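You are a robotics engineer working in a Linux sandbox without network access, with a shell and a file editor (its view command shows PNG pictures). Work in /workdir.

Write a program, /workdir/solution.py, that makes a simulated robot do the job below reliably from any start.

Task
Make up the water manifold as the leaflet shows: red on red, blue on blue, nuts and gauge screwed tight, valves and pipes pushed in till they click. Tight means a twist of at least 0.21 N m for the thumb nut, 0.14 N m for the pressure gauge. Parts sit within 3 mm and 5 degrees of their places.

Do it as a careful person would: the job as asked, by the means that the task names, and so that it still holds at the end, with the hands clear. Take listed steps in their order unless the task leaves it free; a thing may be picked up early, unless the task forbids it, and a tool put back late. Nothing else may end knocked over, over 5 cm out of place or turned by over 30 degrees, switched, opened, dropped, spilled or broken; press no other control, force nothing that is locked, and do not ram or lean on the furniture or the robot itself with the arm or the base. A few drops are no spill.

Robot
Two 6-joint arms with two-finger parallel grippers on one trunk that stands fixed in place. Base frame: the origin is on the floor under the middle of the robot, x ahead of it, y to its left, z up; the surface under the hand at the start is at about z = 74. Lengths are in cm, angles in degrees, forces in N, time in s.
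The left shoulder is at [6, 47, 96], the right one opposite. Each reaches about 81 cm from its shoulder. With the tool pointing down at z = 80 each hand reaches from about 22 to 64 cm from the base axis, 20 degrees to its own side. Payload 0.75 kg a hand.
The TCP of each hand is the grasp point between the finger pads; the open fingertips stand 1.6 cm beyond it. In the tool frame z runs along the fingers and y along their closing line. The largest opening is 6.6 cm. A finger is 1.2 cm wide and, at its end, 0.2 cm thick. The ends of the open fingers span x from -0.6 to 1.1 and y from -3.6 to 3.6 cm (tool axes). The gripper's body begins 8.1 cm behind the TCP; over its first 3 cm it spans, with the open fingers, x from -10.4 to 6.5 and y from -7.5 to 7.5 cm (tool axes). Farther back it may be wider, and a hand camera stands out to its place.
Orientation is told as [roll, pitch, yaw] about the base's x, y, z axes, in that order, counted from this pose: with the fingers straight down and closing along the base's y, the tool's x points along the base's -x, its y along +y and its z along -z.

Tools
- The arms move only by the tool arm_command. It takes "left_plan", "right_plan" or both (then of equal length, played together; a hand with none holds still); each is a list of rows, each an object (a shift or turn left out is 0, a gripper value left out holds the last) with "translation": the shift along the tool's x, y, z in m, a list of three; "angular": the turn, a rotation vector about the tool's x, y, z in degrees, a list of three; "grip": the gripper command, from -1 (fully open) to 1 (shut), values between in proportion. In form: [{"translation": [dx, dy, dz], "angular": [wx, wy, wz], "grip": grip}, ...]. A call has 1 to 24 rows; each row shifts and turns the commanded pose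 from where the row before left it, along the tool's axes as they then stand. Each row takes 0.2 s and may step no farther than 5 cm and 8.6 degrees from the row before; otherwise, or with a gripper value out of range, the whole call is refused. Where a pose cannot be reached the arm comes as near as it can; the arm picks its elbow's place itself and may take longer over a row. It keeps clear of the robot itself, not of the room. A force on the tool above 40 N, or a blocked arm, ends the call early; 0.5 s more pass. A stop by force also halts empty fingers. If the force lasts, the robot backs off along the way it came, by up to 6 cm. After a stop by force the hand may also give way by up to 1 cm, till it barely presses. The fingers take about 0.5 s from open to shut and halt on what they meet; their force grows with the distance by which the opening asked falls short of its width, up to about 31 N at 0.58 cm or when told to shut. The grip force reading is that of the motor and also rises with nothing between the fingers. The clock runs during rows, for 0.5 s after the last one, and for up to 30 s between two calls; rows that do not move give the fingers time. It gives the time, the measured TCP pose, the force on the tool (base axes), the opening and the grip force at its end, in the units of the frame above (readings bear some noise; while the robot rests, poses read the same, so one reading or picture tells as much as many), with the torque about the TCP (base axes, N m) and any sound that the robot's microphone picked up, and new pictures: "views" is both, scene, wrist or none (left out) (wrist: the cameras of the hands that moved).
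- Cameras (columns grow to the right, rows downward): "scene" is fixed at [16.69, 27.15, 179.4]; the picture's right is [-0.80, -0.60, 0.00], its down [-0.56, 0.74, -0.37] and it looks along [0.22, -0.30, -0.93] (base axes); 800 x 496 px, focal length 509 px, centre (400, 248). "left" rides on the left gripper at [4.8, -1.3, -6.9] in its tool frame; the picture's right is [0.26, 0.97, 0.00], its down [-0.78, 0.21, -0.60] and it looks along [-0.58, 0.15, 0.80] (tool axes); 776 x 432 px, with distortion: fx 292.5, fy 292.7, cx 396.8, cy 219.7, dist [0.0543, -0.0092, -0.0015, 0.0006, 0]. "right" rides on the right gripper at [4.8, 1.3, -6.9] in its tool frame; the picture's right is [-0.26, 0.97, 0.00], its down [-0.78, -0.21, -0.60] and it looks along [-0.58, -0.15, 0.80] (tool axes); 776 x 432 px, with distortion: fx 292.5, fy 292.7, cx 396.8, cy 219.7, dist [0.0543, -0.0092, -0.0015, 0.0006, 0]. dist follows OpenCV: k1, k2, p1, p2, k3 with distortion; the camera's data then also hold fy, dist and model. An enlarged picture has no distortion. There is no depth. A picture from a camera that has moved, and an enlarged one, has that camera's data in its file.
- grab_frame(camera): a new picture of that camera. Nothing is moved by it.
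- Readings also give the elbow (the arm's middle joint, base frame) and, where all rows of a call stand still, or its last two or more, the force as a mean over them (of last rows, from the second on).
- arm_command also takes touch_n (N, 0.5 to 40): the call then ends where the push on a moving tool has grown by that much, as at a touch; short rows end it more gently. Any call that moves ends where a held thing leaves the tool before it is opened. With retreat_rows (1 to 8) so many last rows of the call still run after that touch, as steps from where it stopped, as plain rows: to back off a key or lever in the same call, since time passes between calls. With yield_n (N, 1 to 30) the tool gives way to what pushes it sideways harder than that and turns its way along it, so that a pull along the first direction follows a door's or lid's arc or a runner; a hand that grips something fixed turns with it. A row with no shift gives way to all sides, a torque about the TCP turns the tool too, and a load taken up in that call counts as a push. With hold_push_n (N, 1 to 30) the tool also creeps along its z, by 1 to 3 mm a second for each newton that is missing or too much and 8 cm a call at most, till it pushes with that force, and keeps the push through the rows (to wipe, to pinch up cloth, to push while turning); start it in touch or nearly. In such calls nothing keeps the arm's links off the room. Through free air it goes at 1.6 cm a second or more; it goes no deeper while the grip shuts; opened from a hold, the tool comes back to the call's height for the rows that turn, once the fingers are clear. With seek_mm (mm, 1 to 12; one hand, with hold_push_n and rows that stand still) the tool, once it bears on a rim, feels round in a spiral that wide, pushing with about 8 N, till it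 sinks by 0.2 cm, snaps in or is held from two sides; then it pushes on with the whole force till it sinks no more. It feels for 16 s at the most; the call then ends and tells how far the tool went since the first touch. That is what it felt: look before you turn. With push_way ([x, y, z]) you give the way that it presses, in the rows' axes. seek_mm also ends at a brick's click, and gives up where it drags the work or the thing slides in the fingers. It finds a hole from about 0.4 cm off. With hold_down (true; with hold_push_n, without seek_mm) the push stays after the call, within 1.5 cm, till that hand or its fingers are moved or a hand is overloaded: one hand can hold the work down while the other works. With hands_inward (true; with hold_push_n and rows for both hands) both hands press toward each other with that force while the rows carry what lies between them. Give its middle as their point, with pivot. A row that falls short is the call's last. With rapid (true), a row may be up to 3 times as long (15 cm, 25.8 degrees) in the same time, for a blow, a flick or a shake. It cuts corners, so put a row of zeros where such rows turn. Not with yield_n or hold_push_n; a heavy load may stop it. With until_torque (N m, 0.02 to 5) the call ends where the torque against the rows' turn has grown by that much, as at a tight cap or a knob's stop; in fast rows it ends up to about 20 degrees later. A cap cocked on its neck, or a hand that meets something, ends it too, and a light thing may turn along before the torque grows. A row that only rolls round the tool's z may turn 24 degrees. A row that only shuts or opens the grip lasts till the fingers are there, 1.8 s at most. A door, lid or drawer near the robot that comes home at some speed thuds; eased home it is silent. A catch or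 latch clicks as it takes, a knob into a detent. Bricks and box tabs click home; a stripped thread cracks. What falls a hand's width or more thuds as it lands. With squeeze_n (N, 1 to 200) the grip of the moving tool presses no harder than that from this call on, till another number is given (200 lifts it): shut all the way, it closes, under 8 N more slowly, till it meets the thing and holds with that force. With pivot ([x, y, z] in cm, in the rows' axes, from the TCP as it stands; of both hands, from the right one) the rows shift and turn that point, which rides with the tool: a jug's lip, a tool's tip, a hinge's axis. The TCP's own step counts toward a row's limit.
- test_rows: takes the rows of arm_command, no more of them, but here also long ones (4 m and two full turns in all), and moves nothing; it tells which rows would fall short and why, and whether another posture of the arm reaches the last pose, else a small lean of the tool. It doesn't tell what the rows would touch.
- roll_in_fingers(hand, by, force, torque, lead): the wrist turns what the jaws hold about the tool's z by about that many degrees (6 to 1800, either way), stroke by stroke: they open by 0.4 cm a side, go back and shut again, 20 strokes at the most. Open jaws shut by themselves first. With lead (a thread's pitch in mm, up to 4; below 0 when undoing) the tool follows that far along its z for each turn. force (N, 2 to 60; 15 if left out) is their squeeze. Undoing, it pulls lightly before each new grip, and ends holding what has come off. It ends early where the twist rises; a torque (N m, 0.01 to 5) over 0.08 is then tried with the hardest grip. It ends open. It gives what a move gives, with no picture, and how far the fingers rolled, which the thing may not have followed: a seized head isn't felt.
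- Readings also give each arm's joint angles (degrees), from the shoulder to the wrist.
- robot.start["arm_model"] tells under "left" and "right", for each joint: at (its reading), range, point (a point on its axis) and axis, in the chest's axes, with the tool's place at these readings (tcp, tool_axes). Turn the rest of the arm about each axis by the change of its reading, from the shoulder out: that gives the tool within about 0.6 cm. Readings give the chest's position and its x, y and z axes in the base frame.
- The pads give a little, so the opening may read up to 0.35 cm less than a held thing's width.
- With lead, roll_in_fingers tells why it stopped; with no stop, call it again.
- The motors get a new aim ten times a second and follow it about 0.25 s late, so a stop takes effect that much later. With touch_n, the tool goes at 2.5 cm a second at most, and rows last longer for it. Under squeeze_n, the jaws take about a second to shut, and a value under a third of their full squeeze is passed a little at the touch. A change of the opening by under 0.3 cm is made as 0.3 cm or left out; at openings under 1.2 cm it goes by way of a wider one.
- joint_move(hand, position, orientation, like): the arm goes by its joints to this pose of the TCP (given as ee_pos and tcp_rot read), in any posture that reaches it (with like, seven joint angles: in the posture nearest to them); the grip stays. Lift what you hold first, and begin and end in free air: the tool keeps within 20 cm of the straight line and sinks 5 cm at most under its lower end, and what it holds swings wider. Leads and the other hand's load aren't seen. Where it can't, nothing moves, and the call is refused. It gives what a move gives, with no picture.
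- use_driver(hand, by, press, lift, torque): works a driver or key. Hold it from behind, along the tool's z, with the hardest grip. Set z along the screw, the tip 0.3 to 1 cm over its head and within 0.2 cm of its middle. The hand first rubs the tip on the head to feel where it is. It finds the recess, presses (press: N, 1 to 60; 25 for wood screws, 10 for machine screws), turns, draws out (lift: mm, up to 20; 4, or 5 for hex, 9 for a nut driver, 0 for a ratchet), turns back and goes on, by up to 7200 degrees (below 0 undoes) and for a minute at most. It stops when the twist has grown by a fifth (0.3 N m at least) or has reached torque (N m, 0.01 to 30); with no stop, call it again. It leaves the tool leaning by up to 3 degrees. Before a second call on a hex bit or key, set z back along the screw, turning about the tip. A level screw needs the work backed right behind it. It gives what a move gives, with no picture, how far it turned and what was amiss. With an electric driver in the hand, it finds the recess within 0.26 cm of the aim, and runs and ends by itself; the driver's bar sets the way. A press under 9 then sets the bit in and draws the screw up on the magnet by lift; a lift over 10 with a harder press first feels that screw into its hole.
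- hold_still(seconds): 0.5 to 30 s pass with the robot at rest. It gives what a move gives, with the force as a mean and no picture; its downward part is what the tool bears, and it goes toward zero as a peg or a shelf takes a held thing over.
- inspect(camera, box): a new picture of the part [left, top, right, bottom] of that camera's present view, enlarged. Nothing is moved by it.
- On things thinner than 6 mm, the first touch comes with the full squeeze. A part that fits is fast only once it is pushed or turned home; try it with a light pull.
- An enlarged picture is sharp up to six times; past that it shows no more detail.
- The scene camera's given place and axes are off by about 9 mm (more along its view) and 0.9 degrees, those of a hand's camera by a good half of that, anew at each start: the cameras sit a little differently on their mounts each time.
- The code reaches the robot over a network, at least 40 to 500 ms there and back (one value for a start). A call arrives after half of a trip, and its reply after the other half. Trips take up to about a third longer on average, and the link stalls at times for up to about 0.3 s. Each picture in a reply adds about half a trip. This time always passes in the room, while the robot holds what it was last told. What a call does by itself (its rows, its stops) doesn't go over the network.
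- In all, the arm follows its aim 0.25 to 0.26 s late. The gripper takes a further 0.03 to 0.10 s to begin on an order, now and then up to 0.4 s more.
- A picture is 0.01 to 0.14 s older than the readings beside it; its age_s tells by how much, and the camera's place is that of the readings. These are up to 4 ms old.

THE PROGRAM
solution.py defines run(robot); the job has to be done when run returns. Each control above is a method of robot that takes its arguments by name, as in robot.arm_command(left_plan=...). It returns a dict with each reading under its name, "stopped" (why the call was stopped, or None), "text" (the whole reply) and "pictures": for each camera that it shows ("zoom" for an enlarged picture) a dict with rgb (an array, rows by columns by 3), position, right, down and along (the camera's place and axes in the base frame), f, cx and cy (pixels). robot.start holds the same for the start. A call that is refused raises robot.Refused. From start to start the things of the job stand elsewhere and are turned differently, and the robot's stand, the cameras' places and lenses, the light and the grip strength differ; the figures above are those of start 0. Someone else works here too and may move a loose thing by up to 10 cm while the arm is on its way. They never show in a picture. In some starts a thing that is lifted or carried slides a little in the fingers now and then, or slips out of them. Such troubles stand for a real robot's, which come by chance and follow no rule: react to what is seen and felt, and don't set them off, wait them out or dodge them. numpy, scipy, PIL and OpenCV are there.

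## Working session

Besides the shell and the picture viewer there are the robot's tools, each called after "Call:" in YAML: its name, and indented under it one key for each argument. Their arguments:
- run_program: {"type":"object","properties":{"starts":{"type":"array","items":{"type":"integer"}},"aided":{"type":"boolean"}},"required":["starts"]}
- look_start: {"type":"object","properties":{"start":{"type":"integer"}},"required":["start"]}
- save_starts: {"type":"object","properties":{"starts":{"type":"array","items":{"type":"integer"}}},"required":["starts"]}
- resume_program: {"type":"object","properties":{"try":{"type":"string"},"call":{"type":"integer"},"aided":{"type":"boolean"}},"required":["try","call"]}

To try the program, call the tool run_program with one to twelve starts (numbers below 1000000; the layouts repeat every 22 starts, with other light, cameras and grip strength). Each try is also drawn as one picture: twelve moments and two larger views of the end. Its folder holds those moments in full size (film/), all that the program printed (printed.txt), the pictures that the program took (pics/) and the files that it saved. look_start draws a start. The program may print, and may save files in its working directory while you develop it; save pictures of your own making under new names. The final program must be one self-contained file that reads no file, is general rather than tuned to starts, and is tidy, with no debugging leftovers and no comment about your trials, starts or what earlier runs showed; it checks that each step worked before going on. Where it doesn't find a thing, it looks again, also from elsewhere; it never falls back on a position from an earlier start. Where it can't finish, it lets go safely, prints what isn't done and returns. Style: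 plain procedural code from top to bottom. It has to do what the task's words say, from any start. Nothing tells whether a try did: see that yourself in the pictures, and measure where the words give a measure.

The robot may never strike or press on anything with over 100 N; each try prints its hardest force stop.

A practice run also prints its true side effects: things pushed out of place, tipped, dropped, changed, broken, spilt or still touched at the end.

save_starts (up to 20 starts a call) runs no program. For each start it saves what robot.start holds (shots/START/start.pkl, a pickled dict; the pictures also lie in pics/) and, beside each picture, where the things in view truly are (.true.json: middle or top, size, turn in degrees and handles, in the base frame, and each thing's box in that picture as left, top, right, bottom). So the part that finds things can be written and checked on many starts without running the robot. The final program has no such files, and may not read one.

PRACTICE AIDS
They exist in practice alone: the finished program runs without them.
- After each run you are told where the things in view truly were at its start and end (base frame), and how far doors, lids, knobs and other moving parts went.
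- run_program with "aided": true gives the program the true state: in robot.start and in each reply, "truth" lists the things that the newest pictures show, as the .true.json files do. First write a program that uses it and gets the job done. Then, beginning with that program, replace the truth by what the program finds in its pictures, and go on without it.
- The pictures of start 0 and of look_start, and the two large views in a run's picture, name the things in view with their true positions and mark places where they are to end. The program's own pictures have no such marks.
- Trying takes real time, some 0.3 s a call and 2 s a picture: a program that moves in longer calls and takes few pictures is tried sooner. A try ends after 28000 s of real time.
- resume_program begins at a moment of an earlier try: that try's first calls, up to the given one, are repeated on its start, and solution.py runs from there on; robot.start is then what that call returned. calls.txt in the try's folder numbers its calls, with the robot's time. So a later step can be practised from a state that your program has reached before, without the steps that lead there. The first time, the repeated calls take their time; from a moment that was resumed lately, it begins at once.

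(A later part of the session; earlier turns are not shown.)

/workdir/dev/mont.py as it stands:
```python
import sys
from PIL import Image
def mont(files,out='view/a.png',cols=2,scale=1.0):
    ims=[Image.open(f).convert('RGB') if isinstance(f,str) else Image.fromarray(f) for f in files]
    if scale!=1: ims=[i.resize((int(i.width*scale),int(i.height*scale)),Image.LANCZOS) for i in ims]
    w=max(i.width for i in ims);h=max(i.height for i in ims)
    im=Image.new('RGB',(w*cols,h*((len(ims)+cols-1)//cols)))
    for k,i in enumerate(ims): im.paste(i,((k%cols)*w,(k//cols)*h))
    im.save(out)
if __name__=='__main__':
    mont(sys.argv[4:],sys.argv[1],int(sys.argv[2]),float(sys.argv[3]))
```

```bash
cd /workdir && cat src/h_hands.py
```

```text
# ---------------------------------------------------------------- where the hands truly are

OFFSETS, SAG, MOUNT, FRAME, LOCAL = slice(0, 6), slice(6, 8), slice(8, 14), slice(14, 20), slice(20, 26)
ERROR_SPREAD = np.array([1.0, 1.0, 1.2, 2.8, 1.5, 2.8, 0.3, 0.5, 0.3, 0.3, 0.5, 0.35, 0.35, 0.35,
                         1.2, 1.2, 0.5, 0.2, 0.2, 0.6, 0.07, 0.07, 0.07, 0.15, 0.15, 0.15])
# For each joint: how far its friction holds it back, how much that scatters, and how much a load changes it (degrees).
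PLAY, LAG_SCATTER = np.array([0.11, 1.15, 0.28, 0.12, 0.22, 0.12]), np.array([0.07, 0.12, 0.17, 0.12, 0.14, 0.13])
LAG_CHANGE = np.array([0.1, 1.2, 0.5, 0.2, 0.25, 0.1])
STIFFNESS = np.array([0.75, 2.3, 4.2, 1.36, 0.65, 0.18])  # N m per degree
TABLE_FRAME = pose((45, 0, TABLE))
OPEN, SEEN = 6.6, 0.45
FEET = {'header': [(-STUD_X, 0, 0), (STUD_X, 0, 0)], 'bar': [(0, -2, 0), (0, 2, 0)]}


class Setback(Exception):
    """A step did not work out."""


def read_pose(reply, name):
    return pose(reply[name + '_ee_pos'], Rotation.from_euler('xyz', reply[name + '_tcp_rot'], True).as_matrix() @ TOOL_DOWN)


def lag_doubt(share):
    return (share * LAG_CHANGE)[:, None, None] ** 2 * np.diag([1, 0.08])


def make_arm(start, name):
    """An arm: its readings, its commanded pose, its joints' friction and the errors of its readings."""
    shoulder, read = np.add(start['chest position'], start['arm_model'][name]['point'][1]), read_pose(start, name)
    return Record(name=name, side=np.sign(shoulder[1]), shoulder=shoulder, read=read, command=read,
                  joints=backward(shoulder, read)[0], width=start[name + '_gripper_width'],
                  mount=inverse(read) @ make_view(start['pictures'][name]).pose,
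                  bias=np.zeros(6), play=PLAY.copy(), lag_covariance=lag_doubt(1.0),
                  errors=np.zeros(len(ERROR_SPREAD)), covariance=np.diag(ERROR_SPREAD ** 2), held=None, hold=None)


def joint_errors(joints, errors):
    """How far the joints stand from their readings: a fixed offset, and a sag that grows with the reach."""
    upper, forearm = np.sin(np.radians([joints[1] + UPPER_BEND, joints[1] + joints[2]]))
    return errors[OFFSETS] + np.r_[0, errors[SAG] * (1.5 * upper + forearm - 1.8, forearm - 1), 0, 0, 0]


def tool_at(arm, joints, errors):
    tool = forward(arm.shoulder, joints + joint_errors(joints, errors))[0]
    return about(TABLE_FRAME, errors[FRAME]) @ tool @ twist_pose(errors[LOCAL])


def tool_pose(arm):
    return tool_at(arm, arm.joints, arm.errors)


def camera_pose(arm, errors):
    return tool_at(arm, arm.joints, errors) @ arm.mount @ twist_pose(errors[MOUNT])


def true_joints(arm, tools):
    """The true joint angles that bring the tool to these poses, and the reach that is left."""
    return backward(arm.shoulder, inverse(about(TABLE_FRAME, arm.errors[FRAME])) @ tools @ inverse(twist_pose(arm.errors[LOCAL])))


def joints_to_read(arm, tool):
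    joints = true_joints(arm, tool)[0]
    return joints - joint_errors(joints, arm.errors)


def take_readings(job, reply):
    for arm in job.arms:
        arm.read, arm.width = read_pose(reply, arm.name), reply[arm.name + '_gripper_width']
        before, arm.joints = arm.joints, backward(arm.shoulder, arm.read)[0]
        fading = np.ones(len(arm.errors))
        fading[LOCAL] = np.exp(-np.linalg.norm(arm.joints - before) / 30)
        arm.errors = arm.errors * fading
        arm.covariance = arm.covariance * np.outer(fading, fading) + np.diag((1 - fading ** 2) * ERROR_SPREAD ** 2)
        if arm.held:
            arm.held.pose = tool_pose(arm) @ arm.hold


def learn_errors(arm, view, camera, frame, things, freedoms, others, wide):
    """Fits the things to a hand camera's view and corrects the arm's errors by it (a Kalman filter).

    camera gives that camera's pose among the things for any errors.
    """
    view.pose = camera(arm.errors)
    nudged = [camera(arm.errors + 0.01 * nudge) @ inverse(view.pose) for nudge in np.eye(len(arm.errors))]
    slope = np.array([pose_twist(inverse(frame) @ move @ frame) / 0.01 for move in nudged]).T
    expected = slope @ arm.covariance @ slope.T
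    unsure = bool((np.sqrt(np.diag(expected)) > np.repeat([0.2, 0.4], 3)).any())
    result = fit(view, things, [freedom(things, frame, np.linalg.cholesky(expected))] + freedoms, others, [0] * unsure + wide)
    result.good = result.count > 60 and result.share > SEEN
    if result.good:
        gain = arm.covariance @ slope.T @ np.linalg.inv(expected)
        left = 0.9 * result.covariance + 0.1 * np.linalg.inv(np.linalg.inv(expected) + np.diag([1e2] * 3 + [25.0] * 3))
        arm.errors = arm.errors + gain @ pose_twist(inverse(frame) @ inverse(result.moves[0]) @ frame)
        arm.covariance = arm.covariance + gain @ (left - expected) @ gain.T
        view.pose = inverse(result.moves[0]) @ view.pose
    return result


def fingers_of(arm, tool, kind='finger'):
    return [make_thing(kind, side, tool @ pose(Y * side * arm.width / 2)) for side in (-1, 1)]


def hand_view(job, arm):
    return make_view(send(job, arm, [arm.command], views='wrist')['pictures'][arm.name])


def calibrate_camera(job, arm):
    """Finds how the hand camera sits on its mount from the fingertips in its picture."""
    tips = fingers_of(arm, np.eye(4), 'fingertip')
    return learn_errors(arm, hand_view(job, arm), lambda errors: arm.mount @ twist_pose(errors[MOUNT]), np.eye(4),
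                        tips, [], [], []).good


def standing(job):
    return [thing for thing in without(job.things, [arm.held for arm in job.arms]) if not thing.lost]


def group_of(job, thing):
    """The thing and all that rests on it."""
    return [thing] + [member for other in standing(job) if other.base is thing for member in group_of(job, other)]


def move_group(job, thing, move):
    for member in group_of(job, thing):
        member.pose = move @ member.pose


def slack_of(thing):
    """How far a thing may lie from where it was seen last: shifts and turns about its middle."""
    if thing.kind in ('tray', 'board', 'header', 'bar'):
        return np.array([0.25, 0.25, 0, 0, 0, 2.0 if thing.kind == 'bar' else 0.6])
    if thing.pose[2, 2] < 0.9:
        return np.array([0.3, 0.3, 0.1, 4.0, 4.0, 4.0])
    tilt = 0.8 * (thing.kind != 'nut')
    return np.array([0.25, 0.25, 0.1, tilt, tilt, 4.0 * (thing.kind == 'valve')])


def look(job, arm, focus=None, slack=None):
    """Takes a picture with the hand camera and corrects the hand's pose by it, and the place of the thing in focus.

    Gives the view, and the share of the edges of that thing and of those on it that were found.
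    """
    view, things, tool = hand_view(job, arm), standing(job), tool_pose(arm)
    arm.covariance[LOCAL, LOCAL] += np.diag(ERROR_SPREAD[LOCAL] ** 2) / 3
    loose = [member for thing in things if thing.base is None for member in group_of(job, thing)
             if member.kind not in ('table', 'leaflet')]
    freedoms = [freedom(group_of(job, thing), pose(centre_of(thing)), slack if thing is focus else 0.35 * slack_of(thing))
                for thing in loose]
    wide = [1 + index for index, thing in enumerate(loose) if thing is focus]
    result = learn_errors(arm, view, lambda errors: camera_pose(arm, errors), tool, things, freedoms,
                          fingers_of(arm, tool) + [arm.held] * bool(arm.held), wide)
    if arm.held:
        arm.held.pose = tool_pose(arm) @ arm.hold
    debug('look', result.count, result.share, base_twist(tool, tool_pose(arm)))  #dbg
    snap(view, [Record(shape=t.shape, pose=inverse(result.moves[0]) @ p) for t, p in zip(things, result.poses)], fingers_of(arm, tool_pose(arm)) + [arm.held] * bool(arm.held))  #dbg
    if not (wide and result.good):
        return view, result.share * result.good
    group = [index for index, thing in enumerate(things) if any(thing is member for member in group_of(job, focus))]
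    count = result.counts[group].sum()
    share = result.shares[group] @ result.counts[group] / count if count >= 15 else 0.0
    found = inverse(result.moves[0]) @ next(at for at, thing in zip(result.poses, things) if thing is focus)
    debug('  focus', focus.kind, count, share, base_twist(focus.pose, found))  #dbg
    if share > SEEN:
        move_group(job, focus, found @ inverse(focus.pose))
    return view, share


def see_held(job, arm, view, slack=1.0):
    """Finds how the part sits between the fingers; gives the share of its edges that were found."""
    tool, part = tool_pose(arm), arm.held
    view.pose = camera_pose(arm, arm.errors)
    spread = np.c_[np.diag([0.15, 0.03, 0.15, 0.5, 2.5, 0.5]), np.r_[0, 0, 0, 2.5 * arm.hold[:3, :3] @ GRIP[part.kind][2]]]
    spread = np.linalg.cholesky(spread @ spread.T) * slack
    result = fit(view, [part], [freedom([part], tool @ pose(PAD), spread)], standing(job) + fingers_of(arm, tool), [0])
    share = result.share * (result.count >= 15)
    debug('held', result.count, share, pose_twist(inverse(tool @ pose(PAD)) @ result.moves[0] @ tool @ pose(PAD)))  #dbg
    if share > SEEN:
        part.pose, arm.hold = result.poses[0], inverse(tool) @ result.poses[0]
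    snap(view, [part], standing(job) + fingers_of(arm, tool), 'h')  #dbg
    return share


# ---------------------------------------------------------------- moving the hands

def forget_command(arm):
    """Goes on from the measured pose after the robot has changed the commanded one by itself."""
    arm.command, arm.bias, arm.lag_covariance = arm.read, np.zeros(6), lag_doubt(1.0)


def send(job, arm, commands, grip=None, **options):
    """Plays commanded poses as rows, till their end or a stop."""
    rows, poses = [], []
    for command in commands:
        twist = base_twist(arm.command, command)
        count = int(max(np.linalg.norm(twist[:3]) / 4.9, np.linalg.norm(twist[3:]) / 8.4)) + 1
        for _ in range(count):
            before, arm.command = arm.command, twisted(arm.command, twist / count)
            step = pose_twist(inverse(before) @ arm.command)
            rows.append({'translation': (step[:3] / 100).tolist(), 'angular': step[3:].tolist()})
            poses.append(arm.command)
    if grip is not None:
        rows[0]['grip'] = grip
    for first in range(0, len(rows), 24):
        reply = job.robot.arm_command(**{arm.name + '_plan': rows[first:first + 24]}, **options)
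        take_readings(job, reply)
        reply['short'] = bool(reply['stopped']) or any('out of reach' in key for key in reply)
        if reply['short']:
            forget_command(arm)
            break
    return reply


def joint_lag(arm):
    return backward(arm.shoulder, arm.command)[0] - arm.joints


def follow(job, arm, path, free=True, **options):
    """Moves through joint readings. Each joint is commanded ahead by as much as its friction holds it back."""
    start, way, commands = arm.joints, np.zeros(6), []
    for before, joints in zip([start, *path], path):
        way = np.clip(way + (joints - before) / 0.12, -1, 1)
        commands.append(forward(arm.shoulder, np.clip(joints + arm.bias + way * arm.play, JOINT_LOW, JOINT_HIGH))[0])
    reply = send(job, arm, commands + commands[-1:], **options)
    arm.lag_covariance = arm.lag_covariance + lag_doubt(min(0.05 + np.abs(arm.joints - start).max() / 40, 1))
    if free and not reply['short']:
        learn_lag(arm, way)
    return reply


def learn_lag(arm, way):
    """Corrects each joint's sag and friction by how far it stayed behind its command (a Kalman filter)."""
    slope = np.c_[np.ones(6), way] * (np.abs(way) > 0.9)[:, None]
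    across = np.einsum('jab,jb->ja', arm.lag_covariance, slope)
    gain = across / ((across * slope).sum(1) + LAG_SCATTER ** 2)[:, None]
    change = gain * (joint_lag(arm) - arm.bias - way * arm.play)[:, None]
    arm.bias, arm.play = arm.bias + change[:, 0], np.clip(arm.play + change[:, 1], 0.4 * PLAY, 2 * PLAY)
    arm.lag_covariance = arm.lag_covariance - gain[:, :, None] * across[:, None]


def eased(count):
    """Fractions of a way that start and end gently."""
    return 0.5 - 0.5 * np.cos(np.pi * np.arange(1, count + 1) / count)


def glide(job, arm, goal, step=1.5, **options):
    """Moves the tool along a straight line."""
    start = tool_pose(arm)
    twist = base_twist(start, goal)
    count = int(max(np.linalg.norm(twist[:3]) / step, np.linalg.norm(twist[3:]) / (3 * step))) + 1
    return follow(job, arm, [joints_to_read(arm, twisted(start, twist * share)) for share in eased(count)], **options)


def miss_of(arm, goal):
    """How far the hand, or the foot of the part in it, is from a goal in cm; height and turn count for less."""
    tool, points = tool_pose(arm), apply(arm.hold, FEET.get(arm.held.kind, [(0, 0, 0)])) if arm.held else PAD[None]
    offsets = (apply(tool, points) - apply(goal, points)) * (1, 1, 0.4)
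    return np.hypot(np.linalg.norm(offsets, axis=1).max(), gap(tool, goal)[1] / 15)


def settle(job, arm, goal, tolerance):
    """Glides to a goal and corrects what the readings show to be missing."""
    for _ in range(4):
        if miss_of(arm, goal) < tolerance:
            break
        glide(job, arm, goal)
        debug('  settle', miss_of(arm, goal), base_twist(goal, tool_pose(arm)))  #dbg


def grip_for(width):
    return float(np.clip(1 - 2 * width / OPEN, -1, 1))


def set_opening(job, arm, width, **options):
    return send(job, arm, [arm.command], grip=grip_for(width), **options)


def raised(arm, tool, rise):
    """The tool's pose so much higher, drawn in toward the shoulder as far as the reach asks."""
    wrist = tool[:3, 3] - HAND_LENGTH * tool[:3, 2] - arm.shoulder
    allowed = np.sqrt(max(max(np.linalg.norm(wrist), 56) ** 2 - (wrist[2] + rise) ** 2, 400))
    return shifted(tool, np.r_[min(allowed - np.linalg.norm(wrist[:2]), 0) * unit(wrist[:2]), rise])


def load_clearance(room, arm, tools):
    """The gap between the room's things and the hand with what it holds."""
    gaps = hand_clearance(room, arm, tools, arm.width)
    if arm.held:
        gaps = np.minimum(gaps, clearance(room, spread_out(tools @ arm.hold, skin_of(arm.held.kind, arm.held.colour)), 0.2))
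    return gaps


def paced(path, tools):
    """A path of joint readings cut into rows that start and end gently."""
    lengths = np.r_[0, np.cumsum([max(np.divide(gap(a, b), (3.0, 7.5))) + 1e-6 for a, b in zip(tools, tools[1:])])]
    count = int(lengths[-1]) + 4
    speeds = np.minimum(np.minimum(np.arange(count), np.arange(count)[::-1]) + 0.5, 3)
    return np.array([np.interp(np.cumsum(speeds) / speeds.sum() * lengths[-1], lengths, column) for column in path.T]).T


def way_over(room, arm, goal):
    """The lowest way up, across and down to a tool pose that keeps well clear of the room's things."""
    start = tool_pose(arm)
    for height in max(start[2, 3], goal[2, 3]) + np.arange(0, 33, 3.0):
        up, down = (np.unwrap([joints_to_read(arm, raised(arm, end, rise)) for rise in np.linspace(0, height - end[2, 3], 8)],
                              period=360, axis=0) for end in (start, goal))
        path = np.clip(np.r_[up, np.linspace(up[-1], down[-1], 40), down[::-1]], JOINT_LOW + 2, JOINT_HIGH - 2)
        tools = np.array([tool_at(arm, joints, arm.errors) for joints in path])
        gaps = load_clearance(room, arm, tools)
        if load_clearance(room, arm, pose(Z * -2.0) @ tools[8:-8]).min() > 2.0 and gaps.min() > min(gaps[0], gaps[-1], 1) - 0.3:
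            return paced(path, tools)
    raise Setback('no clear way for the arm was found')


def travel(job, arm, goal):
    room = make_room(standing(job))
    for _ in range(3):
        if not follow(job, arm, way_over(room, arm, goal))['short']:
            return
    raise Setback('the arm was stopped on its way')


def parking_pose(arm):
    azimuth = 60 * arm.side
    return pose(arm.shoulder + turn(Z * azimuth) @ (18, 0, 5), tool_rotation(azimuth))


def park(job, arm):
    if gap(tool_pose(arm), parking_pose(arm))[0] > 6:
        travel(job, arm, parking_pose(arm))
```

```bash
cd /workdir && cat src/i_plan.py
```

```text
# ---------------------------------------------------------------- planning grasps and hand-overs

LEAST_REACH_LEFT, RISE, REGRASP_COST = 2.6, 4.0, 14.0
LEANS = (-90, -75, -60, -50, -40, -30, -20, -10, 0, 10, 20, 30, 40, 50, 60, 75, 90)
FULL_TURN = range(0, 360, 15)
# For each kind: its width between the fingers, the opening to come with, and the axis about which it is round or long.
GRIP = {'valve': (2.45, 3.9, Z), 'pipe': (1.5, 3.2, Z), 'nut': (3.1, 4.5, Z), 'gauge': (4.8, 6.4, Z),
        'header': (2.4, 5.0, X), 'bar': (2.4, 3.8, Y), 'board': (3.04, 4.4, Z)}


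def pinch(point, azimuth, lean, roll=0):
    """The tool's pose, in a part's frame, in which the pads meet at this point."""
    return pose(point, turn(Z * azimuth) @ turn(X * roll) @ tool_rotation(0, lean)) @ pose(-PAD * (abs(lean) > 0, 1, 1))


def closes_freely(shape, tool, width):
    """Whether nothing that sticks out of the part gets between the fingers."""
    x, y, z = apply(inverse(tool), shape.edges[:, :3]).T
    x0, x1, inner, _ = finger_section(z)
    between = (z < 1.85) & (x > x0 - 0.25) & (x < x1 + 0.25) & (np.abs(y) < OPEN / 2)
    return not (between & (np.abs(y) > width / 2 + inner + 0.15)).any()


@cache
def grasps_of(kind, colour):
    """The ways to hold a part: tool poses in its frame with their costs, and the turns that leave the part the same."""
    spins = [np.eye(4)]
    if kind == 'header':
        ways = [((0.3, 0, 2.5), azimuth, lean, roll, (lean / 30) ** 2 + (roll / 25) ** 2)
                for azimuth in (0, 180) for lean in LEANS[3:-3] for roll in range(-50, 51, 10)]
    elif kind == 'bar':
        spins.append(flat_pose(0, 0, 0, 180))
        ways = [((0, y, 1.15 + abs(roll) / 40), 90, lean, roll, (lean / 30) ** 2 + abs(y) / 2 + (roll / 4) ** 2)
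                for y in (-3, 0, 3) for lean in LEANS[3:-3] for roll in (-14, -7, 0, 7, 14)]
    elif kind == 'board':
        ways = [((x, y, BOARD_HEIGHT + 1.2), azimuth, lean, 0, (lean / 15) ** 2) for x in (-STUD_X, STUD_X)
                for y in (-ROW_Y, ROW_Y) for azimuth in (90, 270) for lean in LEANS[4:-4]]
    elif kind == 'valve':
        ways = [((0, 0, z), azimuth, lean, 0, (lean / 25) ** 2 + (z < 6) / 2)
                for z in (5.9, 6.8) for azimuth in FULL_TURN for lean in LEANS]
    else:
        spins = [flat_pose(0, 0, 0, azimuth) for azimuth in FULL_TURN]
        heights = {'pipe': (6.0, 7.4), 'nut': (1.25,), 'gauge': (3.2,)}[kind]
        ways = [((0, 0, z), 0, lean, 0, (lean / 25) ** 2 + (z > 7)) for z in heights for lean in LEANS]
    if kind in SUNK or kind == 'nut':
        ways = [way for way in ways if closes_freely(shape_of(kind, colour), pinch(*way[:4]), GRIP[kind][0] + 0.1)]
    return Record(tools=np.array([pinch(*way[:4]) for way in ways]), costs=np.array([way[4] for way in ways]),
                  spins=np.array(spins))


def posture_costs(arm, tools):
    """How awkward each of these tool poses is for the arm; infinite where it can't get there."""
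    joints, left = true_joints(arm, tools)
    joints = joints - arm.errors[OFFSETS]
    inside = np.minimum(joints - JOINT_LOW, JOINT_HIGH - joints).min(-1)
    cost = (np.maximum(6.5 - left, 0) / 1.6) ** 2 + (np.maximum(25 - joints[..., 4], 0) / 8) ** 2
    cost += (np.maximum(25 - inside, 0) / 15) ** 2 + (np.maximum(left - 25, 0) / 6) ** 2
    return np.where((inside > 6) & (joints[..., 4] > 10) & (left > LEAST_REACH_LEFT), cost, np.inf), joints


def reach_costs(arm, tools):
    """The cost of coming down to each of these tool poses from above."""
    (low, low_joints), (high, high_joints) = posture_costs(arm, tools), posture_costs(arm, pose(Z * RISE) @ tools)
    camera_rise = tools[..., 2, :3] @ arm.mount[:3, 2]
    cost = (low + high) / 2 + (np.maximum(camera_rise + 0.6, 0) / 0.3) ** 2
    return np.where(np.abs(high_joints - low_joints).max(-1) < 45, cost, np.inf)


@cache
def room_of_part(kind, colour, up):
    """A room with nothing but the part, afloat, with this direction of its own upward; and the part's pose in it."""
    at = pose(Z * (TABLE + 16), Rotation.align_vectors([Z], [up])[0].as_matrix())
    return make_room([make_thing(kind, colour, at)]), at


def grasp_costs(room, arm, part, at, tools):
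    """The cost of taking or leaving the part, at this pose, with each of the tool poses given in its frame."""
    costs = reach_costs(arm, at @ tools)
    reached = np.isfinite(costs)
    if room is not None and reached.any():
        opening, (own_room, afloat) = GRIP[part.kind][1], room_of_part(part.kind, part.colour, tuple(at[2, :3].round(1)))
        balls = hand_balls(opening)
        gaps = np.minimum(hand_clearance(room, arm, at @ tools[reached], opening),
                          1.6 * clearance(own_room, spread_out(afloat @ tools[reached], balls[:, :3]), balls[:, 3]))
        costs[reached] += np.where(gaps > 0.25, 1 / np.maximum(gaps, 0.25) ** 2, np.inf)
    return costs


def make_place(base, at, depth=0.0, cost=0.0):
    """A place for a part: on what, where on that, and how deep it has to be lowered into it."""
    return Record(base=base, at=at, depth=depth, cost=cost, seat=False)


def pose_of(place):
    return place.base.pose @ place.at


def place_costs(room, arm, part, place, holds):
    """The costs of the holds (tool poses in the part's frame) at a place, for each spin of the part."""
    costs = grasp_costs(room, arm, part, pose_of(place), grasps_of(part.kind, part.colour).spins[:, None] @ holds)
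    if place.seat and part.kind in TIGHT:
        costs[:, holds[:, 2, 2] > -0.985] = np.inf
    return costs


def free_holes(job, part):
    """The empty holes in the trays that can keep this part upright."""
    taken, places = np.array([thing.pose[:3, 3] for thing in without(standing(job), [part])]), []
    for tray in of_kind(job, 'tray'):
        for kind, slot, hole in tray_slots(tray.colour):
            fits = hole and (kind != 'gauge' or part.kind == 'gauge')
            if fits and np.linalg.norm(taken - apply(tray.pose, slot[:3, 3]), axis=1).min() > 1.5:
                depth = SUNK[part.kind] + 1.2 * (part.kind == 'gauge' != kind)
                places += [make_place(tray, flat_pose(*slot[:2, 3], TRAY_HEIGHT - depth, yaw), depth, (kind != part.kind) / 2)
                           for yaw in range(0, 360, 45 if part.kind == 'valve' else 360)]
    return places


def flat_rests(job, room, part, most=70):
    """Clear flat spots on the trays and on the table between them where the part can lie as it lay."""
    (left, right), table, places = of_kind(job, 'tray'), of_kind(job, 'table')[0], []
    skin = skin_of(part.kind, part.colour)
    for _ in range(40 * most):
        ends = [apply(tray.pose, (job.random.uniform(-14, 14), 0, 0)) for tray in (left, right)]
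        spot = ends[0] + job.random.uniform() * (ends[1] - ends[0])
        at = pose(spot, turn(Z * job.random.uniform(0, 360)) @ part.attitude)
        points = apply(at, skin)
        tops = top_at(room, points)
        lift = Z * (tops.max() - points[:, 2].min())
        if np.ptp(tops) < 0.1 and clearance(room, points + lift + Z * 0.3) > 1.2:
            base = next((thing for thing in of_kind(job, 'tray') + of_kind(job, 'board') if covers(thing, spot)), table)
            places.append(make_place(base, inverse(base.pose) @ shifted(at, lift), cost=1 + 20 * stands_loosely(part)))
            if len(places) == most:
                break
    return places


def covers(thing, point):
    local = apply(inverse(thing.pose), point)[:2]
    return bool((local > thing.shape.low[:2]).all() and (local < thing.shape.high[:2]).all())


def stands_loosely(part):
    return part.kind in SUNK and part.attitude[2, 2] > 0.9


def plan_route(job, part, goals, with_rests):
    """The cheapest way to bring a part to one of the goals, by way of rests where one grasp won't do.

    Gives the first arm and grasp, and all places with the cost that is left once the part is there.
    """
    room, grasps = make_room(without(standing(job), group_of(job, part))), grasps_of(part.kind, part.colour)
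    rests = (free_holes(job, part) if part.kind in SUNK else []) + flat_rests(job, room, part) if with_rests else []
    places, doubt = goals + rests, job.doubt * job.random.random((2, len(grasps.costs)))
    costs = np.array([[place_costs(room, arm, part, place, grasps.tools).min(0) for place in places] for arm in job.arms])
    fees = np.array([place.cost + REGRASP_COST * (index >= len(goals)) for index, place in enumerate(places)])
    left = np.where(np.arange(len(places)) < len(goals), fees, np.inf)
    for _ in range(4):
        onward = (costs + left[:, None]).min(1) + grasps.costs + doubt
        left[len(goals):] = ((costs + onward[:, None]).min((0, 2)) + fees)[len(goals):]
    picks = np.array([grasp_costs(room, arm, part, part.pose, grasps.spins[:, None] @ grasps.tools) for arm in job.arms])
    totals = picks + onward[:, None]
    arm, spin, grasp = np.unravel_index(totals.argmin(), totals.shape)
    return Record(part=part, cost=totals.min(), arm=job.arms[arm], spin=grasps.spins[spin], hold=grasps.tools[grasp],
                  places=places, left=left, room=room)


def best_route(job, parts, goals):
    """The cheapest route of any of these parts."""
    routes = [plan_route(job, part, goals, False) for part in parts]
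    if min(route.cost for route in routes) > 1.3 * REGRASP_COST:
        routes = [plan_route(job, part, goals, True) for part in parts]
    route = min(routes, key=lambda route: route.cost)
    if not np.isfinite(route.cost):
        raise Setback(f'no way to carry the {name_of(route.part)} was found')
    return route


def best_place(arm, route):
    """Where to bring the part as it truly sits in the hand, and with which spin."""
    holds = inverse(arm.hold)[None]
    totals = np.array([place_costs(route.room, arm, arm.held, place, holds)[:, 0] for place in route.places]) + route.left[:, None]
    place, spin = np.unravel_index(totals.argmin(), totals.shape)
    if not np.isfinite(totals.min()):
        raise Setback(f'the {name_of(arm.held)} sits badly in the hand')
    return route.places[place], grasps_of(arm.held.kind, arm.held.colour).spins[spin]


def make_seats():
    """The parts' places on the board in the leaflet's order, each with the seat under it and how deep it goes in."""
    def seat(kind, colour, x, y, z, depth, under=None):
        return Record(kind=kind, colour=colour, at=flat_pose(x, y, BOARD_HEIGHT + z), depth=depth, under=under, part=None)

    headers = {colour: seat('header', colour, 0, side * ROW_Y, 0, 0.94) for colour, side in SIDE.items()}
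    clamped = STUD_TOP - BOARD_HEIGHT - BLOCK_HEIGHT
    bars = [seat('bar', None, x, 0, BLOCK_HEIGHT, clamped) for x in (-STUD_X, STUD_X)]
    nuts = [seat('nut', None, x, 0, BLOCK_HEIGHT + 1.2, clamped - 1.2) for x in (-STUD_X, STUD_X)]
    gauge = seat('gauge', None, GAUGE_X, ROW_Y, GAUGE_PORT_TOP - 1.0, 1.0, headers[BLUE])
    valves = [seat('valve', colour, x, side * ROW_Y, PORT_TOP - SOCKET_DEPTH, SOCKET_DEPTH, headers[colour])
              for colour, side in SIDE.items() for x in PORT_X]
    pipes = [seat('pipe', valve.colour, *valve.at[:2, 3], PORT_TOP + VALVE_TOP - 2 * SOCKET_DEPTH, SOCKET_DEPTH, valve)
             for valve in valves]
    return [*headers.values(), *bars, *nuts, gauge, *valves, *pipes]


def place_of(seat, board):
    """A seat as a place on the part under it, or on the board while that is missing."""
    on_part = seat.under and seat.under.part
    place = make_place(on_part or board, inverse(seat.under.at) @ seat.at if on_part else seat.at, seat.depth)
    place.seat = seat
    return place
```

```bash
cd /workdir && cat src/j_skills.py dev/aid.py dev/e13.py dev/e10.py dev/ed.py dev/vm.sh dev/lib2.py dev/t1.py
```

```text
# ---------------------------------------------------------------- taking and putting parts

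LOAD, STROKE = {'header': 1.0}, 145


def look_at(job, arm, thing, slack=None):
    """Looks at a thing, and more widely if it isn't found at once. Gives the view."""
    for widening in (1, 3):
        view, share = look(job, arm, thing, widening * np.array(slack_of(thing) if slack is None else slack))
        if share > SEEN:
            return view
    raise Setback(f'the {name_of(thing)} is not where it was')


def hover_height(job, arm, tool, least):
    """How far above a tool pose the hand and its load are safe even if they arrive a little off."""
    rises = np.arange(least, 16, 0.5)
    gaps = load_clearance(make_room(standing(job)), arm, np.array([shifted(tool, Z * (rise - 1.2)) for rise in rises]))
    return rises[np.argmax(np.r_[gaps[:-1] > 1.3, True])]


def grip(job, arm, part, hold):
    """Brings the open fingers round a part, guided by the hand camera, and shuts them."""
    width, opening, _ = GRIP[part.kind]
    for other in without(job.arms, [arm]):
        park(job, other)
    set_opening(job, arm, opening)
    rise = hover_height(job, arm, part.pose @ hold, 2.0)
    travel(job, arm, raised(arm, part.pose @ hold, rise))
    for _ in range(4):
        look_at(job, arm, part)
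        above = raised(arm, part.pose @ hold, rise)
        far = miss_of(arm, above) > 0.6
        settle(job, arm, above, 0.15)
        if not far:
            break
    if rise > RISE:
        settle(job, arm, shifted(part.pose @ hold, Z * RISE), 0.2)
    glide(job, arm, shifted(part.pose @ hold, Z * 0.3), step=0.8)
    look_at(job, arm, part)
    settle(job, arm, part.pose @ hold, 0.12)
    if miss_of(arm, part.pose @ hold) > 0.45:
        raise Setback(f'the fingers did not get round the {name_of(part)}')
    set_opening(job, arm, 0)
    debug('gripped', arm.width, base_twist(part.pose @ hold, tool_pose(arm)))  #dbg
    if abs(arm.width + 0.05 - width) > 0.4:
        raise Setback(f'the fingers missed the {name_of(part)}')
    arm.hold = inverse(tool_pose(arm)) @ part.pose
    arm.hold[1, 3] -= apply(arm.hold @ hold, PAD)[1]


def still_held(arm):
    if arm.width < GRIP[arm.held.kind][0] - 0.6:
        part, arm.held = arm.held, None
        part.lost = True
        raise Setback(f'the {name_of(part)} slipped out of the fingers')


def check_load(job, arm, view):
    still_held(arm)
    if see_held(job, arm, view) < SEEN and see_held(job, arm, view, 4.0) < SEEN:
        raise Setback(f'the {name_of(arm.held)} is not seen in the hand')


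def take(job, route):
    arm, part = route.arm, route.part
    part.pose = part.pose @ route.spin
    grip(job, arm, part, route.hold)
    sunk = max(top_at(route.room, part.pose[:3, 3]) - part.pose[2, 3], 0) * (part.kind in SUNK)
    arm.lag_covariance = arm.lag_covariance + lag_doubt(LOAD.get(part.kind, 0.3))
    arm.held, part.base, above = part, None, shifted(tool_pose(arm), Z * (sunk + 1.8))
    glide(job, arm, above, step=0.8)
    settle(job, arm, above, 0.4)
    check_load(job, arm, look(job, arm)[0])


def tool_over(arm, place, spin, rise):
    return shifted(pose_of(place) @ spin, Z * rise) @ inverse(arm.hold)


def height_over(arm, place):
    return (arm.held.pose[:3, 3] - pose_of(place)[:3, 3])[2]


def aim(job, arm, place, spin, rise, tolerance):
    """Brings the held part to this height over its place by looking and correcting."""
    for _ in range(4):
        check_load(job, arm, look_at(job, arm, place.base))
        goal = tool_over(arm, place, spin, rise)
        miss = miss_of(arm, goal)
        debug('aim', miss)  #dbg
        settle(job, arm, goal, tolerance)
        if miss < 3 * tolerance:
            break


def lower(job, arm, place, spin, rise):
    """Lowers the held part gently; gives how much too high it stays."""
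    glide(job, arm, tool_over(arm, place, spin, rise), step=0.4, free=False)
    debug('lower to', rise, 'at', height_over(arm, place), base_twist(tool_over(arm, place, spin, rise), tool_pose(arm)), joint_lag(arm) - arm.bias)  #dbg
    return height_over(arm, place) - rise


def wiggle(job, arm, place, spin, rise):
    """Presses the held part lightly on its place and feels round in a small spiral; gives how much too high it stays."""
    goal = tool_over(arm, place, spin, rise)
    offsets = [turn(Z * 60 * row) @ X * radius for row, radius in enumerate(np.linspace(0.15, 0.4, 18))] + [0 * X]
    follow(job, arm, [joints_to_read(arm, shifted(goal, offset)) for offset in offsets], free=False)
    debug('wiggle to', rise, 'at', height_over(arm, place), base_twist(goal, tool_pose(arm)), joint_lag(arm) - arm.bias)  #dbg
    return height_over(arm, place) - rise


def get_bearings(job, arm, things):
    """Learns the errors of an arm's readings from its own fingertips and from views of these things."""
    for width in (3.0, OPEN):
        set_opening(job, arm, width)
        calibrate_camera(job, arm)
    for thing in things:
        way = (centre_of(thing) - arm.shoulder) * (1, 1, 0)
        spot = arm.shoulder + unit(way) * np.clip(np.linalg.norm(way) - 14, 25, 50)
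        travel(job, arm, pose(spot, tool_rotation(np.degrees(np.arctan2(way[1], way[0])))))
        if look(job, arm)[1] < SEEN:
            raise Setback(f'the {arm.name} hand camera does not see the {name_of(thing)}')
    park(job, arm)


def enter(job, arm, place, spin):
    """Starts the held part in its place, and tries again where it lands on the rim."""
    goal = tool_over(arm, place, spin, 0)
    travel(job, arm, raised(arm, goal, hover_height(job, arm, goal, place.depth + 1.5)))
    aim(job, arm, place, spin, place.depth + 1.5, 0.2)
    for _ in range(6):
        aim(job, arm, place, spin, place.depth + 0.4, 0.1)
        if place.depth == 0 or any(move(job, arm, place, spin, place.depth - 0.8) < 0.45 for move in (lower, wiggle)):
            return
        glide(job, arm, tool_over(arm, place, spin, place.depth + 0.6), step=0.5)
    raise Setback(f'the {name_of(arm.held)} did not go in')


def let_go(job, arm, place):
    part = arm.held
    set_opening(job, arm, GRIP[part.kind][1])
    part.base, arm.held = place.base, None
    arm.lag_covariance = arm.lag_covariance + lag_doubt(LOAD.get(part.kind, 0.3))


def press(job, arm, goal, force):
    """Commands the joints beyond a tool pose by as much as gives this downward force there."""
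    joints = joints_to_read(arm, goal)
    beyond = -force * np.degrees(jacobian(arm.shoulder, joints)[2]) / 100 / STIFFNESS
    aim_now = arm.joints + joint_lag(arm) - arm.bias
    return follow(job, arm, np.linspace(aim_now, joints + beyond, 4)[1:], free=False)


def push_home(job, arm, place, spin):
    """Pushes the held part into its socket, harder and harder till it clicks."""
    goal = tool_over(arm, place, spin, 0)
    for force in (3, 9, 15, 21, 27, 32):
        reply = press(job, arm, goal, force)
        debug('press', force, 'at', height_over(arm, place), base_twist(goal, tool_pose(arm)), joint_lag(arm) - arm.bias, reply[arm.name + '_force'], arm.width)  #dbg
        if 'click' in str(reply.get('heard')) or reply['short']:
            break
    press(job, arm, tool_pose(arm), 0)
    return 'click' in str(reply.get('heard'))


def roll(job, arm, angle, step, grip=None, **options):
    """Sets the grip, if one is given, and rolls the tool about its own axis."""
    count = int(abs(angle) / step) + 1
    rows = [{'grip': grip}] * (grip is not None) + [{'angular': [0, 0, float(angle / count)]}] * count
    reply = job.robot.arm_command(**{arm.name + '_plan': rows}, **options)
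    take_readings(job, reply)
    arm.command = arm.command @ flat_pose(0, 0, 0, angle)
    if reply['stopped']:
        forget_command(arm)
    return reply


def centre_on(job, arm, part, place, height):
    """Looks how far a part is screwed in and sets the open hand upright on its axis; gives what is left to go."""
    look_at(job, arm, part, (0.04, 0.04, 0.25, 0.3, 0.3, 0))
    left = (part.pose - pose_of(place))[2, 3]
    azimuth = yaw_of(tool_pose(arm) @ pose(rotation=TOOL_DOWN))
    settle(job, arm, pose(part.pose[:3, 3] + Z * (height - 0.3 * left), tool_rotation(azimuth)), 0.12)
    debug('centred, left', left)  #dbg
    return left


def screw_down(job, arm, place):
    """Turns the held part down its thread with a light grip, stroke by stroke, then tight with a firm one."""
    part, height = arm.held, (tool_pose(arm) - arm.held.pose)[2, 3]
    open_grip, wanted = grip_for(GRIP[part.kind][1]), 1.4 * TIGHT[part.kind] + 0.07
    roll(job, arm, -STROKE - arm.joints[5], 23.9, squeeze_n=7)
    roll(job, arm, STROKE - arm.joints[5], 23.9, until_torque=0.12)
    let_go(job, arm, place)
    part.pose = shifted(pose_of(place), Z * (part.pose - pose_of(place))[2, 3])
    for stroke in range(16):
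        roll(job, arm, -STROKE - arm.joints[5], 23.9, open_grip)
        if stroke % 3 == 0 and centre_on(job, arm, part, place, height) < -0.2:
            break
        reply = roll(job, arm, STROKE - arm.joints[5], 23.9, 1, until_torque=0.12)
        debug('stroke', stroke, height_over(Record(held=Record(pose=tool_pose(arm))), place), arm.width, reply[arm.name + '_ft_torque'])  #dbg
        part.pose = shifted(part.pose, Z * -0.08)
        if reply['stopped']:
            break
    roll(job, arm, -STROKE / 2 - arm.joints[5], 23.9, open_grip)
    centre_on(job, arm, part, place, height)
    set_opening(job, arm, 0, squeeze_n=200)
    twist = 0.0
    for _ in range(60):
        roll(job, arm, np.clip((wanted - twist) / STIFFNESS[5] + 0.5, 0.8, 2.5), 3)
        twist = np.mean([job.robot.hold_still(seconds=0.5)[arm.name + '_ft_torque'][2] for _ in range(2)])
        debug('twist', twist, arm.joints[5], joint_lag(arm)[5], arm.width)  #dbg
        if twist > wanted:
            break
    roll(job, arm, -joint_lag(arm)[5], 3)
    set_opening(job, arm, GRIP[part.kind][1])
    return twist > wanted


def put(job, arm, place, spin):
    """Puts the held part in a place, makes it fast there if that is its seat, and looks how it sits."""
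    part = arm.held
    enter(job, arm, place, spin)
    save_state(job)  #dbg
    if place.seat and part.kind in TIGHT:
        done = screw_down(job, arm, place)
    else:
        done = push_home(job, arm, place, spin) if place.seat and part.kind in SUNK else lower(job, arm, place, spin, -0.5) < 0.75
        let_go(job, arm, place)
    glide(job, arm, shifted(tool_pose(arm), Z * 3), step=0.8)
    part.pose = pose_of(place) @ spin
    look_at(job, arm, part, (0.08, 0.08, 0.2, 0.6, 0.6, slack_of(part)[5]))
    say('put', name_of(part), done, pose_twist(inverse(pose_of(place) @ spin) @ part.pose))  #dbg
    part.pose[2, 3] = pose_of(place)[2, 3]
    if place.seat:
        part.seat, place.seat.part = place.seat, part



import pickle, time
np.set_printoptions(precision=2, suppress=True, linewidth=200)
LOG = []
class Proxy:
    def __init__(s, robot): PROXY[0] = s; s.r = robot; s.start = robot.start; s.Refused = robot.Refused; s.n = 0; s.t = 0
    def __getattr__(s, name):
        def call(**k):
            r = getattr(s.r, name)(**k); s.n += 1; s.t = r.get('time_s', s.t)
            LOG.append((name, k, {a: b for a, b in r.items() if a != 'pictures'}))
            if r.get('stopped') or r.get('heard'): say(name, 'stopped:', r.get('stopped'), 'heard:', r.get('heard'))
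            return r
        return call
KIND = {'manifold backboard': 'board', 'hot header': 'header', 'cold header': 'header', 'clamp bar': 'bar', 'shutoff valve': 'valve', 'branch pipe': 'pipe', 'thumb nut': 'nut'}
def world_from_truth(truth):
    g = lambda n: [t for t in truth if t['name'] == n][0]
    things = [make_thing('table', None, pose((0, 0, 74)))]
    b = g('manifold backboard'); things.append(make_thing('board', None, flat_pose(*b['centre'][:2], 74, b['yaw'])))
    for n, c in (('hot header', RED), ('cold header', BLUE)):
        h = g(n); tray = make_thing('tray', c, flat_pose(*h['centre'][:2], 74, h['yaw']) @ pose((-.65, 0, 0))); things.append(tray)
        for kind, slot, hole in tray_slots(c):
            t = make_thing(kind, c if kind in ('header', 'valve', 'pipe') else None, tray.pose @ slot); t.base = tray; things.append(t)
    return things
def overlay(view, group, others=(), scale=1):
    im = cv2.resize(view.rgb, None, fx=scale, fy=scale, interpolation=cv2.INTER_CUBIC) if scale != 1 else view.rgb.copy()
    e = visible_edges(view, group, others, most=4000)
    if len(e.points):
        o, s = edge_offsets(view, e, 2)
        ok = ((np.abs(o) < 1.3) & (s > 0)).any(1)
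        for u, k in zip(e.pixels, ok):
            c = ((u + .5) * scale - .5)
            cv2.circle(im, (int(c[0] * 16), int(c[1] * 16)), 10 if scale < 2 else 16, (0, 255, 0) if k else (255, 0, 255), -1, cv2.LINE_AA, 4)
    return im
def zoom_at(job, arm, point, half=40):
    cam = camera_pose(arm, arm.errors); p = job.robot.start['pictures'][arm.name]
    u = cv2.projectPoints(apply(inverse(cam), point)[None].astype(float), np.zeros(3), np.zeros(3), np.array([[p['f'], 0, p['cx']], [0, p['fy'], p['cy']], [0, 0, 1]]), np.array(p['dist']))[0].ravel()
    b = [int(np.clip(u[0] - half * 1.8, 0, 776 - half * 3.6)), int(np.clip(u[1] - half, 0, 432 - half * 2))]
    v = make_view(job.robot.inspect(camera=arm.name, box=b + [b[0] + int(half * 3.6), b[1] + 2 * half])['pictures']['zoom'])
    v.pose = cam @ inverse(arm.read @ arm.mount) @ v.pose
    return v

import sys
DBG = open('debug.txt', 'w') if 'OFFLINE' not in globals() else sys.stdout
PROXY = [None]
def fmt(a):
    if isinstance(a, float): return '%.2f' % a
    return str(a)
def debug(*a):
    p = PROXY[0]
    print(f'#{p.n} {p.t:.0f}s' if p else '', *map(fmt, a), file=DBG, flush=True)
def say(*a):
    p = PROXY[0]
    debug('==', *a); print(f'#{p.n} {p.t:.0f}s' if p else '', *map(fmt, a))
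def snap(view, group, others=(), more=None):
    if PROXY[0]:
        raw = view.rgb
        if more: view.rgb = getattr(view, 'drawn', raw)
        view.drawn = overlay(view, group, others); view.rgb = raw
        cv2.imwrite(f'v{PROXY[0].n:04d}.jpg', view.drawn[..., ::-1], [1, 85])
def save_state(job):
    r, job.robot = job.robot, None
    pickle.dump(job, open(f'state_{r.n}.pkl', 'wb')); job.robot = r
def load_state(robot, path):
    job = pickle.load(open('/workdir/runs/' + path, 'rb')); job.robot = robot
    robot.n = int(path.split('_')[-1][:-4])
    for t in job.things: t.shape = shape_of(t.kind, t.colour)
    for a in job.arms:
        if not hasattr(a, 'lag_covariance'): a.lag_covariance = lag_doubt(.5); a.play = PLAY.copy()
    return job
RESUME = '011_start0/state_167.pkl'
def run(robot):
    robot = Proxy(robot); job = load_state(robot, RESUME); board = of_kind(job, 'board')[0]
    try:
        for seat in job.seats[4:6] + job.seats[7:]:
            while seat.part is None:
                route = best_route(job, [p for p in job.things if p.kind == seat.kind and p.colour == seat.colour and not p.seat], [place_of(seat, board)])
                say('take', name_of(route.part), route.arm.name, route.cost, 'lean', angle_between(route.hold[:3, 2], -Z))
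                take(job, route)
                put(job, route.arm, *best_place(route.arm, route))
                save_state(job)
    finally:
        pickle.dump(LOG, open('z.pkl', 'wb'))
RESUME = None
def brief(r): return {k: v for k, v in r.items() if k not in ('pictures', 'truth', 'text') and not k.startswith(('left_', 'right_', 'chest'))}
def run(robot):
    robot = Proxy(robot)
    if RESUME: job = load_state(robot, RESUME)
    else:
        job = Record(robot=robot, arms=[make_arm(robot.start, n) for n in ('left', 'right')], things=world_from_truth(robot.start['truth']), random=np.random.default_rng(0), doubt=0, seats=make_seats())
        g = of_kind(job, 'gauge')[0]; g.pose = pose((67.1, -37.2, 74)); g.base = None
    board = of_kind(job, 'board')[0]
    try:
        if not RESUME:
            for arm in job.arms:
                p = parking_pose(arm)
                r = robot.joint_move(hand=arm.name, position=p[:3, 3].tolist(), orientation=Rotation.from_matrix(p[:3, :3] @ TOOL_DOWN).as_euler('xyz', True).tolist())
                take_readings(job, r); arm.command = p; say(brief(r), joint_lag(arm), r[arm.name + '_joint angles'])
            for arm, tray in zip(job.arms, of_kind(job, 'tray')): get_bearings(job, arm, [tray, board])
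            save_state(job)
        for seat in job.seats[:5]:
            while seat.part is None:
                route = best_route(job, [p for p in job.things if p.kind == seat.kind and p.colour == seat.colour and not p.seat], [place_of(seat, board)])
                arm, part = route.arm, route.part
                say('take', name_of(part), arm.name, route.cost)
                take(job, route)
                place, spin = best_place(arm, route)
                enter(job, arm, place, spin)
                save_state(job)
                if part.kind in TIGHT and place.seat: return
                short = lower(job, arm, place, spin, -0.5)
                release(job, arm, place)
                part.pose = pose_of(place) @ spin
                look_at(job, arm, part)
                say('put', name_of(part), short - 0.5, pose_twist(inverse(pose_of(place) @ spin) @ part.pose))
                if place.seat: part.seat, seat.part = seat, part
                save_state(job)
    finally:
        pickle.dump(LOG, open('z.pkl', 'wb'))
def edit(p,*pairs):
    s=open(p).read()
    for a,b in zip(pairs[::2],pairs[1::2]):
        assert s.count(a)==1, (s.count(a),a)
        s=s.replace(a,b)
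    open(p,'w').write(s)
def redo(p,start,end,new):
    s=open(p).read(); i=s.index(start); j=s.index(end,i+1) if end else len(s)
    open(p,'w').write(s[:i]+new+s[j:])
#!/bin/bash
# vm.sh run cols scale n1 n2 ...
r=$(ls -d /workdir/runs/$1* | head -1); c=$2; s=$3; shift 3
python3 /workdir/dev/mont.py /workdir/view/a.png $c $s $(for n in "$@"; do f=$(printf "$r/v%04d.jpg" $n); [ -f $f ] || f=$(ls $r/pics/$(printf %03d $n)_*.png | head -1); echo $f; done)
import sys, pickle, json, glob, time, os
os.chdir('/workdir'); sys.path.insert(0,'/workdir/dev')
from PIL import Image
OFFLINE=1
for n in sorted(glob.glob('src/*.py'))+['dev/aid.py']: exec(compile(open(n).read(), n, 'exec'), globals())
from mont import mont
def truth_of(s):
    tr=json.load(open(f'shots/{s}/pics/000_scene.true.json'))
    return tr if isinstance(tr,list) else [v for v in tr.values() if isinstance(v,list)][0]
exec(open('/workdir/dev/lib2.py').read())
def fake_job(s):
    st=pickle.load(open(f'shots/{s}/start.pkl','rb'))
    job=Record(robot=None,arms=[make_arm(st,n) for n in('left','right')],things=world_from_truth(truth_of(s)),random=np.random.default_rng(0),doubt=0,seats=make_seats())
    return job
def desc(route):
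    h=route.hold; w=route.part.pose@route.spin@h
    return f'{name_of(route.part):12s} {route.arm.name:5s} cost {route.cost:5.1f} lean {angle_between(w[:3,2],-Z):3.0f} az {np.degrees(np.arctan2(-w[1,0],-w[0,0])):4.0f} n{len(route.places)}'
if __name__=='__main__':
  job=fake_job(0); board=of_kind(job,'board')[0]
  for k in GRIP: 
    t=time.time(); g=grasps_of(k,RED if k in('header','valve','pipe') else None); print(k,len(g.tools),time.time()-t)
  print(len(hand_balls(4.0)))
  for seat in job.seats:
    t=time.time()
    for hop in range(4):
        parts=[p for p in job.things if p.kind==seat.kind and p.colour==seat.colour and not p.seat]
        try: route=best_route(job,parts,[place_of(seat,board)])
        except Setback as e: print(e); break
        arm,part=route.arm,route.part; d=desc(route)
        arm.held,arm.hold=part,inverse(route.hold)
        place,spin=best_place(arm,route); part.pose=pose_of(place)@spin; part.base=place.base; arm.held=None
        print(d,'->',place.base.kind,part.pose[:3,3],'%.1fs'%(time.time()-t))
        if place.seat: part.seat=seat; seat.part=part; break
```

```bash
cd /workdir && dev/vm.sh 016 2 1 234 240 241 && ls runs/016_start0 | head -50
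```

```text
calls.txt
debug.txt
film
film.png
pics
printed.txt
solution.py
state_195.pkl
state_234.pkl
v0173.jpg
v0178.jpg
v0181.jpg
v0185.jpg
v0187.jpg
v0189.jpg
v0192.jpg
v0200.jpg
v0207.jpg
v0216.jpg
v0220.jpg
v0234.jpg
v0240.jpg
v0241.jpg
z.pkl
```

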